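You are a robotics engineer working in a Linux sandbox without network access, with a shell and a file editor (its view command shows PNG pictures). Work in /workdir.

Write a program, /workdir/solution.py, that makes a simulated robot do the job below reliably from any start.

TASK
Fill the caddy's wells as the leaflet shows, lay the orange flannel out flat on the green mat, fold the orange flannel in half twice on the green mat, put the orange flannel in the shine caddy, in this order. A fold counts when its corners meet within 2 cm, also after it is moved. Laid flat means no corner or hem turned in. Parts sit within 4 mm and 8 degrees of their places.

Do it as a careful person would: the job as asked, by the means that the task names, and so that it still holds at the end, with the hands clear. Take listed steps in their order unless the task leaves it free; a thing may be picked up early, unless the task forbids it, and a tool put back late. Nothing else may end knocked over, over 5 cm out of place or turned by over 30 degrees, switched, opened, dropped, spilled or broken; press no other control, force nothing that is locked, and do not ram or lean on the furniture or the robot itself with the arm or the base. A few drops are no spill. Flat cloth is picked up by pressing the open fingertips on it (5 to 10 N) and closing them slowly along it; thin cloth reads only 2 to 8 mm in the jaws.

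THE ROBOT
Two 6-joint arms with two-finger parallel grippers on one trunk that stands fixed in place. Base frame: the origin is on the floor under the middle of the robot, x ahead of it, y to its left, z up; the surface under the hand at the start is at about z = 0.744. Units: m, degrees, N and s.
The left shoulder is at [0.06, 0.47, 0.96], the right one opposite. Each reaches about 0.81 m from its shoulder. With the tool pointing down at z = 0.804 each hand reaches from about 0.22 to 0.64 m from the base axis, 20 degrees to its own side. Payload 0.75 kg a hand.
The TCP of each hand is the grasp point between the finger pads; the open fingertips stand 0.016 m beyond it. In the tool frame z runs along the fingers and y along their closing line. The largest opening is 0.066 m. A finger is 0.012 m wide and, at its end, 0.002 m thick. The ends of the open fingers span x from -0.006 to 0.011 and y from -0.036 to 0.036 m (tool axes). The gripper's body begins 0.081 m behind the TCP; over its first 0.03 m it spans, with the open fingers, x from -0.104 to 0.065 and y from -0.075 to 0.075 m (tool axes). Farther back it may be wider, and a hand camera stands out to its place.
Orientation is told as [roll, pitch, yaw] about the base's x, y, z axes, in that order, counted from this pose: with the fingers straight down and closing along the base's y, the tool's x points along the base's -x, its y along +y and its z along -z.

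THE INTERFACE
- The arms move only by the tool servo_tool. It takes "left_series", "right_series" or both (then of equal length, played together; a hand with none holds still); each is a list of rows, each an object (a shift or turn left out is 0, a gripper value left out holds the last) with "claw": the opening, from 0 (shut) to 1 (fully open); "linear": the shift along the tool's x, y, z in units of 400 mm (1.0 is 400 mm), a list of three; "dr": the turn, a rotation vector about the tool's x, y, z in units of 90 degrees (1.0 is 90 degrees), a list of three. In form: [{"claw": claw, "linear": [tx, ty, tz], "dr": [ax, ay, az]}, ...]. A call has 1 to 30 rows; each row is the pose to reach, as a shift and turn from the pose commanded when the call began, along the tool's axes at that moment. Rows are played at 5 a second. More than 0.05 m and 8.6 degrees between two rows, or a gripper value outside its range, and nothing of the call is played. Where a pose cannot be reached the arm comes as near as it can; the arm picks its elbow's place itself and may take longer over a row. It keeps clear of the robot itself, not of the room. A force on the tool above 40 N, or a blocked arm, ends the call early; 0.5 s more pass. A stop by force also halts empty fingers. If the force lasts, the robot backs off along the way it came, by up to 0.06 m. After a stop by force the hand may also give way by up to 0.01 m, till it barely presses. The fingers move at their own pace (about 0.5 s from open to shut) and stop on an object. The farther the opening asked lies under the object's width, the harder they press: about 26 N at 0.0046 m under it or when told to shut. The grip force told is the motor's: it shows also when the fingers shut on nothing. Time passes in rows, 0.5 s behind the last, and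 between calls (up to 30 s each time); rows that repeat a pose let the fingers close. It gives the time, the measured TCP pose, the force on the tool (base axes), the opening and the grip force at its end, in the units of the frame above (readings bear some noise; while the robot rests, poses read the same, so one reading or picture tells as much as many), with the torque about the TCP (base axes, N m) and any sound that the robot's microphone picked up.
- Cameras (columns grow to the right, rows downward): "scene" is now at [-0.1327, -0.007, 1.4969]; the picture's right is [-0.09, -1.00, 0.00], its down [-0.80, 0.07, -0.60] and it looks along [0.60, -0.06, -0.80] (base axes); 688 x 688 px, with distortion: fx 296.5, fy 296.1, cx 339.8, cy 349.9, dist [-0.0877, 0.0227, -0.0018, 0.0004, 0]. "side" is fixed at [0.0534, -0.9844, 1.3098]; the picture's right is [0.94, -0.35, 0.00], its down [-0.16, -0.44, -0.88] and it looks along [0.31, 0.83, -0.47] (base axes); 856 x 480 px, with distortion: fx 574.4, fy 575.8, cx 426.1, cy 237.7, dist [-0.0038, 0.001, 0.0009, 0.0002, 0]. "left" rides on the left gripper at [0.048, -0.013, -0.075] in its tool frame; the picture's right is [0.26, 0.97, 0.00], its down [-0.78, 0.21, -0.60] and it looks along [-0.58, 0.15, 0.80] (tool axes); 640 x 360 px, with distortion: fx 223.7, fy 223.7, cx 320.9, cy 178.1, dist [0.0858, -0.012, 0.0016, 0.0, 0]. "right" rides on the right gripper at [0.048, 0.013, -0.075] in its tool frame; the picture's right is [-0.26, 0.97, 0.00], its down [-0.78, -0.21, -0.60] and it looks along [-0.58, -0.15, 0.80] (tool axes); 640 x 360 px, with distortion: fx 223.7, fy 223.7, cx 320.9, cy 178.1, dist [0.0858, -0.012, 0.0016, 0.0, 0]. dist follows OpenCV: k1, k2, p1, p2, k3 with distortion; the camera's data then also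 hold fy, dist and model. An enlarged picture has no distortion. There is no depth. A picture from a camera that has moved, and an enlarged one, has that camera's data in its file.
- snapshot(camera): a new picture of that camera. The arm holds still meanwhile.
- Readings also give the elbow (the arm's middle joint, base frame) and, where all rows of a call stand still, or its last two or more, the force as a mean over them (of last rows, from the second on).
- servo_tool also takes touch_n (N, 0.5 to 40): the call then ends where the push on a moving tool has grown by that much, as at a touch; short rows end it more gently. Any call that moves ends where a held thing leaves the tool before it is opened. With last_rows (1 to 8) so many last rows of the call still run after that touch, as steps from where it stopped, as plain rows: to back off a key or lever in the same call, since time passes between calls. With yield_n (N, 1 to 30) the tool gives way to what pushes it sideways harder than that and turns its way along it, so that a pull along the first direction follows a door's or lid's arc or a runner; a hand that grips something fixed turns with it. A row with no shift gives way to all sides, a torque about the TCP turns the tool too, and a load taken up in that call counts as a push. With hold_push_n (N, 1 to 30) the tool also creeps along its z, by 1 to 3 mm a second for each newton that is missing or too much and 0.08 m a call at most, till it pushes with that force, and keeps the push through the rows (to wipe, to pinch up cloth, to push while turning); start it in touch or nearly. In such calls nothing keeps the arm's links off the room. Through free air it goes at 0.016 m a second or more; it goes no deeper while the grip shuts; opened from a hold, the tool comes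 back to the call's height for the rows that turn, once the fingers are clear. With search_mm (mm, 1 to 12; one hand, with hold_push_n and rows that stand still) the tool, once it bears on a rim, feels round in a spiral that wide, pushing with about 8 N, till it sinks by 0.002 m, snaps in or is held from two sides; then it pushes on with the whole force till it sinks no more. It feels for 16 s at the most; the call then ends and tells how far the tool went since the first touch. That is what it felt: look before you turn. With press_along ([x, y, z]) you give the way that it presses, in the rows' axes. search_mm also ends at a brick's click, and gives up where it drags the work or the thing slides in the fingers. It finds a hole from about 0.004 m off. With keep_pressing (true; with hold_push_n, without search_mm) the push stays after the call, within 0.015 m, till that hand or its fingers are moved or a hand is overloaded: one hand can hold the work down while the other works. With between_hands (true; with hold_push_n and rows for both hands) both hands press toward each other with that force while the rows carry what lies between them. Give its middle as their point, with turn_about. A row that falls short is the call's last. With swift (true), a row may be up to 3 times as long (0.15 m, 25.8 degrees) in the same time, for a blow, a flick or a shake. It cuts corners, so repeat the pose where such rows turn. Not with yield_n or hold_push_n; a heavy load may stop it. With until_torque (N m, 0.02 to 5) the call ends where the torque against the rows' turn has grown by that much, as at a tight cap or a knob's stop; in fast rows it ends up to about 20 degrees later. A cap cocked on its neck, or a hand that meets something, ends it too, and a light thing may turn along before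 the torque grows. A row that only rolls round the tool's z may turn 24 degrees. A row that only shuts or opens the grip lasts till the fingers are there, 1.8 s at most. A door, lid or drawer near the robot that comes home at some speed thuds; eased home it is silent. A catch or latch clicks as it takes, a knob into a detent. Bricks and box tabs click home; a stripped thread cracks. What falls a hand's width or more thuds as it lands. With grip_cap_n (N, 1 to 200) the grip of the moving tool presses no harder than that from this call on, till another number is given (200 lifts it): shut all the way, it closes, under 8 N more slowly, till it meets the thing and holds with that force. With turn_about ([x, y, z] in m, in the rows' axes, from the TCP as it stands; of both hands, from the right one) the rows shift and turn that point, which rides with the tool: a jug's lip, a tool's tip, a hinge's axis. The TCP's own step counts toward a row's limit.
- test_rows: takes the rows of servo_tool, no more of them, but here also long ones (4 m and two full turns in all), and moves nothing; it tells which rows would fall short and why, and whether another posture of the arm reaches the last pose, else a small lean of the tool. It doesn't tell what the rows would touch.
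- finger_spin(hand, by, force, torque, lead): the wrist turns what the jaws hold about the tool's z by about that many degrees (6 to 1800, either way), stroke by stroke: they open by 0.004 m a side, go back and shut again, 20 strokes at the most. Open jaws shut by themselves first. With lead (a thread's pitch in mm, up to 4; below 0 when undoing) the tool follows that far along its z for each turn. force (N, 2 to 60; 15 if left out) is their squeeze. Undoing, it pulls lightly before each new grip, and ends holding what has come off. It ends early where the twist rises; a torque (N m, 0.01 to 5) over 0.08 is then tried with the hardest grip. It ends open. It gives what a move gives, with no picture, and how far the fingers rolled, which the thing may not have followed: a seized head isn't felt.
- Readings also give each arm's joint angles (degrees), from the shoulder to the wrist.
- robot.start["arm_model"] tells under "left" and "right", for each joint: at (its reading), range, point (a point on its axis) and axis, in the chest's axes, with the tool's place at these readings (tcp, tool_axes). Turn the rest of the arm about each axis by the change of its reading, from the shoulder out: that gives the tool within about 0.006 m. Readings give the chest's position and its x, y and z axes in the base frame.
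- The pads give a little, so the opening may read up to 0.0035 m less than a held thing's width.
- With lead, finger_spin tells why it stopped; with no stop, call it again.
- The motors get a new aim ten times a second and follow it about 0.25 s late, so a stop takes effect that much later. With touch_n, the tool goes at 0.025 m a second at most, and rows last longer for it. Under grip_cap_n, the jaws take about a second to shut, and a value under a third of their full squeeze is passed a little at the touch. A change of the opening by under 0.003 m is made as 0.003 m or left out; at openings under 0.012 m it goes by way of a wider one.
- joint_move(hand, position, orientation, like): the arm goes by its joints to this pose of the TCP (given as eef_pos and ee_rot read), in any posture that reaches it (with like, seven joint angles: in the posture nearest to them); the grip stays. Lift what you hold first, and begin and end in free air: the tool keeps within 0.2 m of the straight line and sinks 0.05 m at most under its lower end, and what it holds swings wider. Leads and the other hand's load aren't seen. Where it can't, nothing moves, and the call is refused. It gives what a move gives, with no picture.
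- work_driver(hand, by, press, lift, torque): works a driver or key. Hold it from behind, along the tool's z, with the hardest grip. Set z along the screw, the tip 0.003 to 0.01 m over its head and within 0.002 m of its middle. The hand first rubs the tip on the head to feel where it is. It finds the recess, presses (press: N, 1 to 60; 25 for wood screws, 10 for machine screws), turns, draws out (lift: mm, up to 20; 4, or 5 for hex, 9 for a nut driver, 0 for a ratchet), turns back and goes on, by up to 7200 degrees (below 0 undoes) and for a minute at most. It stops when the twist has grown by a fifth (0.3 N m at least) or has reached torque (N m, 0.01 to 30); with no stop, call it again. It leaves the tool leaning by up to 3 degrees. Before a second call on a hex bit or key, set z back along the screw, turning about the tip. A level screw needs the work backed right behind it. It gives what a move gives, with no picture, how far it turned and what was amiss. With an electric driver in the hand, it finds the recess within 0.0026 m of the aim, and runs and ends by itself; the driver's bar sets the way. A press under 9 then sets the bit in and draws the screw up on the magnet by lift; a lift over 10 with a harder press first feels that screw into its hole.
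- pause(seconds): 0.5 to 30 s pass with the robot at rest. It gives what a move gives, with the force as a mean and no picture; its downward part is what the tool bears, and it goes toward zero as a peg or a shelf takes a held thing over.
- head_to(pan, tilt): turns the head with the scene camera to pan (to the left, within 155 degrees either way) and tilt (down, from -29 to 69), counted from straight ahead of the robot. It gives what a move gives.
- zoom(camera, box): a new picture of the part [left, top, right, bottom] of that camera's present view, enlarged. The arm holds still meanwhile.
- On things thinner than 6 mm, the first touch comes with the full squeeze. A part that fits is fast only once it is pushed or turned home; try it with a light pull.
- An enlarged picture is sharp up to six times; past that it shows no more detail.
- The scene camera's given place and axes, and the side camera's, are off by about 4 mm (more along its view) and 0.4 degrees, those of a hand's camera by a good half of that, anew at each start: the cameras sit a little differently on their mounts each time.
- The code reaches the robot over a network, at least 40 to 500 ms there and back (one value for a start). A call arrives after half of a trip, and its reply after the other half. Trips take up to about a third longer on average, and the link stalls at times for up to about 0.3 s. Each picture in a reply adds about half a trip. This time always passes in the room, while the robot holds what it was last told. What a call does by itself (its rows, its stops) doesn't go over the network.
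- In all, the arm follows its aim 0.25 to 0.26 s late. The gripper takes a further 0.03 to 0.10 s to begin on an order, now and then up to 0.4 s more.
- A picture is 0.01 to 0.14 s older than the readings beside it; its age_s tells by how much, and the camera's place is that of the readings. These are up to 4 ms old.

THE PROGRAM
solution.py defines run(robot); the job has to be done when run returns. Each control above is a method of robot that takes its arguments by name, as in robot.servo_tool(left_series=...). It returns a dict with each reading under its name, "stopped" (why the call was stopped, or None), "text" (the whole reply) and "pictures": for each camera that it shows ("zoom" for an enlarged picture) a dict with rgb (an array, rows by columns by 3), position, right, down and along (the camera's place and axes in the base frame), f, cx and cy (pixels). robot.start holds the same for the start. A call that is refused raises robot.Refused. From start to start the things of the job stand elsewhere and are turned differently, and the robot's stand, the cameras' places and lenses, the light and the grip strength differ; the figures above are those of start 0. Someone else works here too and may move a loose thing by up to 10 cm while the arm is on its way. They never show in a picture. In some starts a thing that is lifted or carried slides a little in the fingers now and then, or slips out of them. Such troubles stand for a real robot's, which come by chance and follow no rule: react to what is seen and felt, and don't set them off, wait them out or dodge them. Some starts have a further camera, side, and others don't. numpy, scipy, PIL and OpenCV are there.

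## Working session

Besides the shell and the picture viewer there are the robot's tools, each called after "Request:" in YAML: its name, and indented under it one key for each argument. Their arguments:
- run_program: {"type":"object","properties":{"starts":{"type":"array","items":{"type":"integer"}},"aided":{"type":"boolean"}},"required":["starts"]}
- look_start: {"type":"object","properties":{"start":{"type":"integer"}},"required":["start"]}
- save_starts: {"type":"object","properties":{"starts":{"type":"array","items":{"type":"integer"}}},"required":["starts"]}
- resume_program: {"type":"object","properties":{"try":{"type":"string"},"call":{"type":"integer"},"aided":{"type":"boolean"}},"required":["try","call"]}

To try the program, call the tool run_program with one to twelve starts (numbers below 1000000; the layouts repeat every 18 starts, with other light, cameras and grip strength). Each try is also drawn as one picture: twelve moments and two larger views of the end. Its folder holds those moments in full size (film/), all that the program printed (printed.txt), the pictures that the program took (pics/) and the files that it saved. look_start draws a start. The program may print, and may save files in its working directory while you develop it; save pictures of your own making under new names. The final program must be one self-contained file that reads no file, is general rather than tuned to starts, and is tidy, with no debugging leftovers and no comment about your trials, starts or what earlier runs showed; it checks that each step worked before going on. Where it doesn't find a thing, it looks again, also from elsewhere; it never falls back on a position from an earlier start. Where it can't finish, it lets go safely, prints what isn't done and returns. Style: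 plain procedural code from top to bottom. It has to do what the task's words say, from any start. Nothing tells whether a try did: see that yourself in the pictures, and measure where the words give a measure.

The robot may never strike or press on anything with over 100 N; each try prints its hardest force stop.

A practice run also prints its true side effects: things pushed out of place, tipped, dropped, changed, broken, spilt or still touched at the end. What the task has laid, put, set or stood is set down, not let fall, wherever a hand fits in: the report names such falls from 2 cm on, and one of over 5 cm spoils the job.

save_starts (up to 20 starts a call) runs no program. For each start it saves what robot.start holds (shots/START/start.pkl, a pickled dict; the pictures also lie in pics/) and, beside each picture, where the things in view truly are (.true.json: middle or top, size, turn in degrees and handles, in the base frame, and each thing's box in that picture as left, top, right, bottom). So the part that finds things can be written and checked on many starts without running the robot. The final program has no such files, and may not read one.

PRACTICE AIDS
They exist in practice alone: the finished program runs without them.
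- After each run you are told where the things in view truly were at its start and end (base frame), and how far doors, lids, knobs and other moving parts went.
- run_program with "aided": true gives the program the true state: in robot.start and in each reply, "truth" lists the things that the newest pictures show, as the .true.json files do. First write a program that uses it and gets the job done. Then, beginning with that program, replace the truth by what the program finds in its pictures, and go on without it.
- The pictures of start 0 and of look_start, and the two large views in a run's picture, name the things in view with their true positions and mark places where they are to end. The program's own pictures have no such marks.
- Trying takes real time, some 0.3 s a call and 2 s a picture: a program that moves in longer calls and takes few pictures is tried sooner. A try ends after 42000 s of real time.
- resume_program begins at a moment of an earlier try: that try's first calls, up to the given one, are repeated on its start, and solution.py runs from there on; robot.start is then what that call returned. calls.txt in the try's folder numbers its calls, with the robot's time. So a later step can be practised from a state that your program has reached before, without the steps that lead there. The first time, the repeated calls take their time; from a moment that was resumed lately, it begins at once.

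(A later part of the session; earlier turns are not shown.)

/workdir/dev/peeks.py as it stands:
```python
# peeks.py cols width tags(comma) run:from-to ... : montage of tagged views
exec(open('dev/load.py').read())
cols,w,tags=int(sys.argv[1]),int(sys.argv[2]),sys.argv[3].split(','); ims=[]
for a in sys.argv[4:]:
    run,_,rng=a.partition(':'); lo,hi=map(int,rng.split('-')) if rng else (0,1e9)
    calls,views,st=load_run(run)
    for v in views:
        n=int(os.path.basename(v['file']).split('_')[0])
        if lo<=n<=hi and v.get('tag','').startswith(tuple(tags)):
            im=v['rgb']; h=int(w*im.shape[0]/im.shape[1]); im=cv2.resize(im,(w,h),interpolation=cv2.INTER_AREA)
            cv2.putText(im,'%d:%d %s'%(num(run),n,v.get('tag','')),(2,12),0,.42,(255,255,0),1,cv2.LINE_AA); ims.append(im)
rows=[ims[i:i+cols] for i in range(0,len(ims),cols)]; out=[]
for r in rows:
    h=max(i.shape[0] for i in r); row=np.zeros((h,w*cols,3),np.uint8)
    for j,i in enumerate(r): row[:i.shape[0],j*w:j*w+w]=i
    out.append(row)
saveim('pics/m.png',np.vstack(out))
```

```bash
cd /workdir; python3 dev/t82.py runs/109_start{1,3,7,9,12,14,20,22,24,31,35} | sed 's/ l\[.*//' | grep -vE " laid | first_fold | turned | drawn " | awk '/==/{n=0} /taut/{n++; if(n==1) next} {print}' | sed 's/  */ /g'
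```

```text
== runs/109_start1
 flat far L (578 13 1) R (587 -242 7) near L (324 42 10) R (319 -231 8)
 417 ironed L ( 37 8 1) A (471 21 1) R ( -8 1 8) A (535 -234 4) 
 450 taut L ( -6 39 38) A (271 9 20) R ( -1 -8 8) A (510 44 4) 
 462 second_fold (522 42 2) ( -1 -7 4) ( 16 1 12) (-19 -38 18) max 53 
 489 crimped (519 43 1) ( -1 -7 3) ( 19 -6 20) (-16 -37 17) max 47 
 524 stow (492 -381 6) ( 7 -3 6) ( 15 9 20) ( 32 -34 19) max 48 
== runs/109_start3
 flat far L (544 85 21) R (561 -180 12) near L (293 98 1) R (299 -176 5)
 371 ironed L ( 21 -10 9) A (499 86 4) R (-10 -10 14) A (532 -187 9) 
 403 taut L ( 14 29 24) A (248 31 13) R ( 7 -10 14) A (510 53 9) 
 415 second_fold (510 57 7) ( 9 -7 11) ( 3 -13 25) (-79 -99 21) max 128 
 444 crimped (487 65 6) ( 9 -4 4) ( 15 -8 1) (-59 -111 21) max 128 
 479 stow (438 -327 8) ( 8 5 9) ( 19 4 5) ( 47 -122 24) max 134 
== runs/109_start7
 flat far L (564 23 1) R (552 -247 8) near L (300 50 6) R (283 -224 4)
 437 ironed L ( 7 -1 4) A (518 12 1) R ( -7 -4 10) A (540 -261 4) 
 470 taut L ( 4 9 48) A (274 35 34) R ( 3 -7 10) A (519 52 4) 
 482 second_fold (531 55 3) ( 2 -5 7) ( -2 -1 10) (-10 -12 15) max 20 
 510 crimped (537 58 1) ( 2 -4 5) ( -4 1 7) ( -6 -3 13) max 14 
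 545 stow (480 -372 7) ( 4 -1 8) ( -1 -6 10) ( -4 -10 16) max 14 
== runs/109_start9
 flat far L (573 167 1) R (559 -99 25) near L (303 167 1) R (298 -107 4)
 454 ironed L ( 2 -12 9) A (525 177 1) R ( -8 -3 15) A (521 -98 8) 
 485 taut L ( 1 -2 48) A (275 59 36) R ( 2 -7 15) A (516 78 9) 
 495 second_fold (538 73 1) ( 3 -6 8) ( -4 -2 14) (-22 0 34) max 40 
 524 crimped (533 76 1) ( 4 -3 2) ( 8 0 8) ( -8 3 8) max 16 
 559 stow (462 -163 3) ( 8 0 6) ( 8 0 14) ( -3 -10 12) max 16 
== runs/109_start12
 flat far L (537 95 1) R (552 -177 8) near L (268 79 3) R (287 -190 3)
 451 ironed L ( 7 -14 17) A (510 91 1) R (-16 -7 4) A (543 -181 4) 
 483 taut L ( 2 6 36) A (276 52 18) R ( 3 -15 5) A (516 68 5) 
 495 second_fold (536 60 1) ( 7 -19 3) ( 1 4 20) (-22 -10 22) max 36 
 524 crimped (535 50 1) ( 4 -16 3) ( 5 5 3) (-13 7 16) max 31 
 559 stow (418 -328 3) ( 16 -3 5) ( 4 4 6) ( -8 -7 22) max 30 
== runs/109_start14
 flat far L (515 173 13) R (532 -99 5) near L (250 166 10) R (257 -106 9)
 543 ironed L ( 7 -5 8) A (498 169 6) R (-14 -6 9) A (522 -104 2) 
 574 taut L ( 8 5 18) A (241 69 7) R ( 3 -15 10) A (515 56 2) 
 586 second_fold (516 59 1) ( 5 -13 3) (-13 -4 18) (-80 -104 21) max 133 
 615 crimped (502 65 1) ( 5 -12 2) ( -9 -6 18) (-53 -103 12) max 116 
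 648 stow (375 -169 4) ( 11 -4 9) ( 2 -10 23) ( 19 -123 28) max 127 
== runs/109_start20
 flat far L (544 40 24) R (577 -225 1) near L (288 33 8) R (307 -239 5)
 343 ironed L ( 9 -2 3) A (502 47 3) R ( 0 -1 11) A (529 -227 1) 
 373 taut L ( 0 9 25) A (267 29 16) R ( -1 -1 12) A (520 25 1) 
 383 second_fold (513 31 1) ( 1 -2 12) ( 5 -16 21) (-100 -115 14) max 153 
 410 crimped (508 25 1) ( 0 -1 11) ( 12 -14 11) (-101 -112 14) max 151 
 445 stow (454 -365 4) ( 2 -1 15) ( 22 -13 15) ( 21 -159 14) max 161 
== runs/109_start22
 flat far L (590 40 1) R (579 -228 1) near L (315 46 1) R (321 -227 5)
 441 ironed L ( 13 -10 8) A (505 50 1) R (-15 -5 7) A (536 -223 1) 
 473 taut L ( 25 15 36) A (250 10 -9) R ( 0 -15 7) A (521 24 1) 
 485 second_fold (516 30 1) ( 4 -14 5) ( 8 -12 18) (-87 -125 15) max 153 
 512 crimped (507 30 1) ( 4 -9 2) ( 9 -9 5) (-75 -134 16) max 154 
 546 stow (525 -360 3) ( 7 -5 5) ( 16 -10 10) ( 7 -157 25) max 159 
== runs/109_start24
 flat far L (589 126 1) R (574 -145 6) near L (320 134 5) R (307 -139 8)
 335 ironed L ( -2 -5 8) A (511 146 1) R ( -1 -2 3) A (524 -129 2) 
 365 taut L ( 3 -9 37) A (278 68 22) R ( 2 -2 4) A (524 71 3) 
 375 second_fold (536 73 3) ( 2 -1 4) ( -3 -16 15) (-13 -13 28) max 31 
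 404 crimped (531 68 2) ( 3 -1 3) ( 5 -13 4) ( 2 -8 13) max 14 
 437 stow (459 -257 7) ( 4 0 7) ( 18 -9 12) ( 11 -11 21) max 21 
== runs/109_start31
 flat far L (576 79 5) R (579 -192 3) near L (306 79 9) R (310 -189 5)
 451 ironed L ( 10 -2 1) A (512 87 1) R (-12 2 14) A (540 -188 1) 
 480 taut L ( -1 13 43) A (277 8 35) R ( -4 -13 16) A (523 35 1) 
 490 second_fold (522 38 1) ( -1 -7 10) ( 2 -16 22) (-14 -25 10) max 30 
 517 crimped (520 40 1) ( -1 -4 7) ( 8 -14 13) ( -6 -16 11) max 20 
 552 stow (460 -306 3) ( 3 -5 15) ( 20 -12 16) ( 12 -23 14) max 28 
== runs/109_start35
 flat far L (584 36 10) R (591 -226 6) near L (317 43 8) R (323 -230 7)
 424 ironed L ( 16 -10 2) A (480 48 2) R (-22 0 3) A (511 -225 1) 
 456 taut L ( 4 -3 43) A (259 27 7) R ( -1 -22 3) A (498 49 1) 
 468 second_fold (506 48 1) ( -3 -20 3) ( 9 -4 16) (-16 -25 32) max 43 
 497 crimped (503 50 1) ( -2 -21 3) ( 8 -1 10) ( 9 -24 17) max 30 
 532 stow (484 -388 3) ( 16 -11 4) ( 3 3 19) ( 22 -10 31) max 37 
```

```bash
cd /workdir && for s in 3 14 20 22 7 9 24 31 12; do echo -n "$s: "; awk '/MARK look drawn/{p=1} /look second/{exit} p' runs/109_start$s/log.txt | grep -E "(push|shut) left|HEM" | sed -E 's/^[0-9]+ t[0-9]+ +//; s/miss//; s/ +/ /g' | paste -sd' ' | cut -c1-250; done; python3 dev/t82.py runs/109_start{3,14,20,22,7,9,24,31,12} | grep drawn | cut -c1-52;  python3 dev/peeks.py 6 266 "look drawn" runs/109_start{3,14,20,22,7,9,24,31,12,1,35}
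```

```text
3: push left [0.3141 0.0319 0.7502] [ 0.3 -1.9 1.7] lean 18 Fz 10.0 w 0.0401 0.1 shut left [0.326 0.0274 0.7494] [-8.4 -3.9 1. ] lean 18 Fz 14.5 w 0.0029 6.6 HEM ['0.0027', '0.0067']
14: push left [0.2601 0.0385 0.7502] [-0.2 0.7 -0.6] lean 4 Fz 3.1 w 0.0396 0.0 shut left [0.2778 0.0368 0.7547] [-3.5 -1.9 4. ] lean 4 Fz 5.1 w 0.0016 32.7 HEM ['0.0023', '0.0043']
20: push left [0.306 0.015 0.7485] [ 1.2 -2.7 0.1] lean 18 Fz 6.0 w 0.0398 0.0 shut left [0.3205 0.0154 0.7489] [-5.2 -2.3 0.6] lean 18 Fz 10.0 w 0.0075 31.1 HEM ['0.0080', '0.0036']
22: push left [0.3388 0.0205 0.7485] [0.2 1.7 0.1] lean 18 Fz 10.4 w 0.0396 0.1 shut left [0.3545 0.0162 0.7488] [-4.9 -1.7 0.5] lean 18 Fz 12.2 w 0.009 19.8 HEM ['0.0090', '0.0037']
7: push left [0.307 0.0149 0.7482] [ 1.5 -2. -0.2] lean 18 Fz 4.6 w 0.0398 0.0 shut left [0.3179 0.013 0.7487] [-8.3 -3.7 0.3] lean 18 Fz 12.2 w 0.0069 4.9 HEM ['0.0030', '0.0036']
9: push left [0.303 0.0413 0.7488] [ 1.2 -3.1 0.3] lean 18 Fz 7.8 w 0.0398 0.0 shut left [0.314 0.0388 0.7491] [-8.5 -5.1 0.7] lean 18 Fz 10.7 w 0.006 5.0 HEM ['0.0028', '0.0059']
24: push left [0.3067 0.0452 0.748 ] [ 0.6 -0.7 -0.4] lean 18 Fz 5.6 w 0.0401 0.1 shut left [0.3196 0.0417 0.7485] [-7.2 -3.6 0.1] lean 18 Fz 9.5 w 0.0043 33.5 HEM ['0.0048', '0.0038']
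31: push left [0.3147 0.0512 0.7491] [-1.7 0.6 0.7] lean 18 Fz 10.7 w 0.04 0.1 shut left [0.3316 0.0446 0.7495] [-5.1 -2. 1.1] lean 18 Fz 11.9 w 0.0024 19.5 HEM ['0.0028', '0.0094']
12: push left [0.3048 0.0335 0.7495] [-2.2 1.2 1.1] lean 18 Fz 10.4 w 0.0401 0.0 shut left [0.3218 0.0274 0.7498] [-6. -4.6 1.4] lean 18 Fz 14.6 w 0.0026 32.9 HEM ['0.0033', '0.0038']
 386 drawn       L ( 11  18 10) A (288  40  3)  R ( 
 559 drawn       L (  6   6  8) A (254  57  5)  R ( 
 358 drawn       L (  3   8  4) A (290  29  3)  R ( 
 456 drawn       L ( 12  11  8) A (329  32  1)  R ( 
 453 drawn       L ( -1   3  3) A (300  35  1)  R ( 
 470 drawn       L ( 11   1 10) A (294  69  1)  R ( 
 350 drawn       L (  5  -3  8) A (300  68  1)  R ( 
 466 drawn       L (  5   9  1) A (310  68  1)  R ( 
 466 drawn       L ( 14   4 16) A (293  45  1)  R ( 
```

View /workdir/pics/m.png

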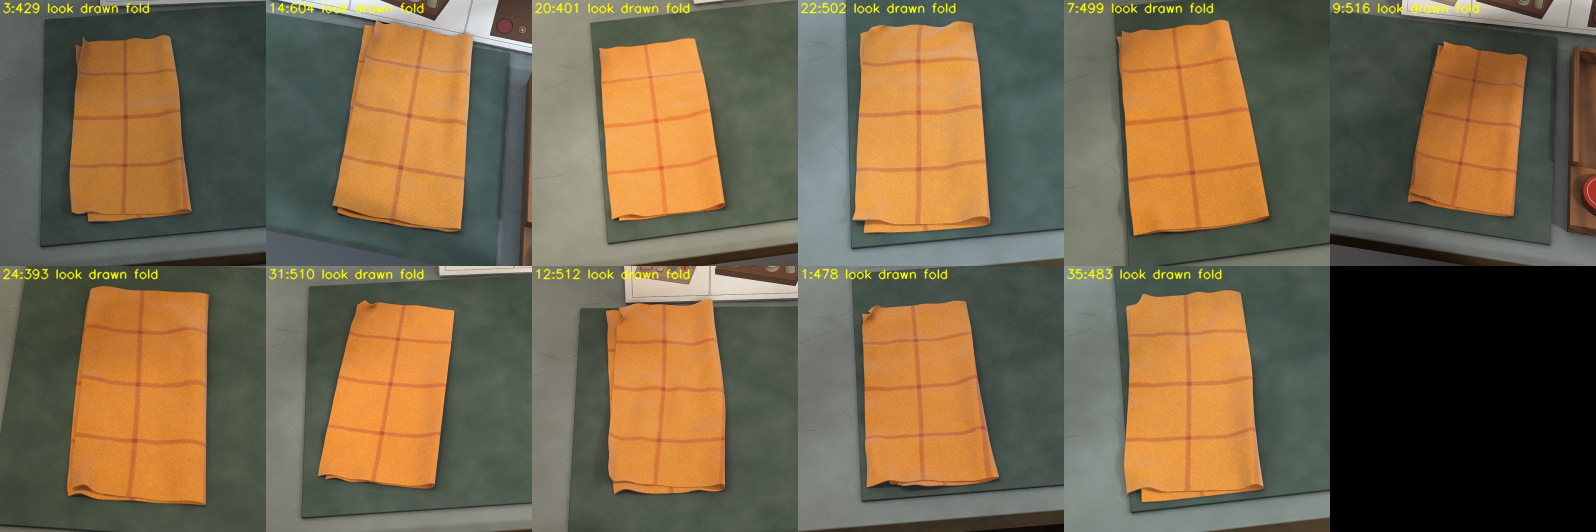

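```bash
cd /workdir && ls dev runs | head -200 && wc -l dev/[1-9][0-9]_*.py
```

```text
dev:
10_core.py
20_survey.py
25_hands.py
30_parts.py
35_flannel.py
40_cloth.py
45_hems.py
47_iron.py
50_flatten.py
60_fold.py
70_stow.py
80_job.py
__pycache__
_cache.py
_dbl12.py
_flat12.py
_flat3.py
_laid12.py
_quart12.py
_slid12.py
_state.py
_v.py
base0.py
both.sh
build.sh
cache.py
calls.py
cl.sh
corners.py
crops.py
dbg.py
dry.py
e1.py
e10.py
e11.py
e12.py
e13.py
e14.py
e15.py
e16.py
e17.py
e18.py
e19.py
e2.py
e20.py
e21.py
e22.py
e23.py
e24.py
e25.py
e26.py
e27.py
e28.py
e29.py
e3.py
e30.py
e31.py
e32.py
e33.py
e34.py
e35.py
e4.py
e40.py
e41.py
e42.py
e43.py
e44.py
e45.py
e46.py
e47.py
e48.py
e49.py
e5.py
e50.py
e51.py
e52.py
e53.py
e54.py
e55.py
e6.py
e7.py
e8.py
e9.py
ed.py
ed_tmp.py
ex.py
fl.sh
fl2.sh
last.sh
lg.sh
load.py
mont.py
obs1.pkl
old_cloth.py
old_cloth17.py
old_flannel.py
old_flatten.py
old_flatten2.py
old_flatten3.py
old_flatten4.py
old_flatten5.py
old_fold.py
old_fold10.py
old_fold11.py
old_fold12.py
old_fold13.py
old_fold14.py
old_fold15.py
old_fold16.py
old_fold2.py
old_fold3.py
old_fold4.py
old_fold5.py
old_fold6.py
old_fold7.py
old_fold8.py
old_fold9.py
old_hems.py
old_hems15.py
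old_hems2.py
old_parts.py
old_parts2.py
old_parts3.py
old_stow.py
old_stow_e44.py
peeks.py
resume.py
seq.py
sh.sh
shape.py
show.sh
sim.py
t1.py
t10.py
t11.py
t12.py
t13.py
t14.py
t15.py
t16.py
t17.py
t18.py
t19.py
t2.py
t20.py
t21.py
t22.py
t23.py
t24.py
t25.py
t26.py
t27.py
t28.py
t29.py
t3.py
t30.py
t31.py
t32.py
t33.py
t34.py
t4.py
t40.py
t41.py
t42.py
t43.py
t44.py
t45.py
t46.py
t5.py
t50.py
t51.py
t52.py
t53.py
t54.py
t55.py
t56.py
t57.py
t58.py
t59.py
t6.py
t60.py
t61.py
t62.py
t63.py
t64.py
t65.py
t66.py
t7.py
t70.py
t71.py
t72.py
t73.py
t74.py
t75.py
t76.py
t77.py
t78.py
t79.py
t8.py
   459 dev/10_core.py
   368 dev/20_survey.py
   135 dev/25_hands.py
   502 dev/30_parts.py
   237 dev/35_flannel.py
   125 dev/40_cloth.py
   152 dev/45_hems.py
    61 dev/47_iron.py
   186 dev/50_flatten.py
   147 dev/60_fold.py
    35 dev/70_stow.py
    35 dev/80_job.py
  2442 total
```

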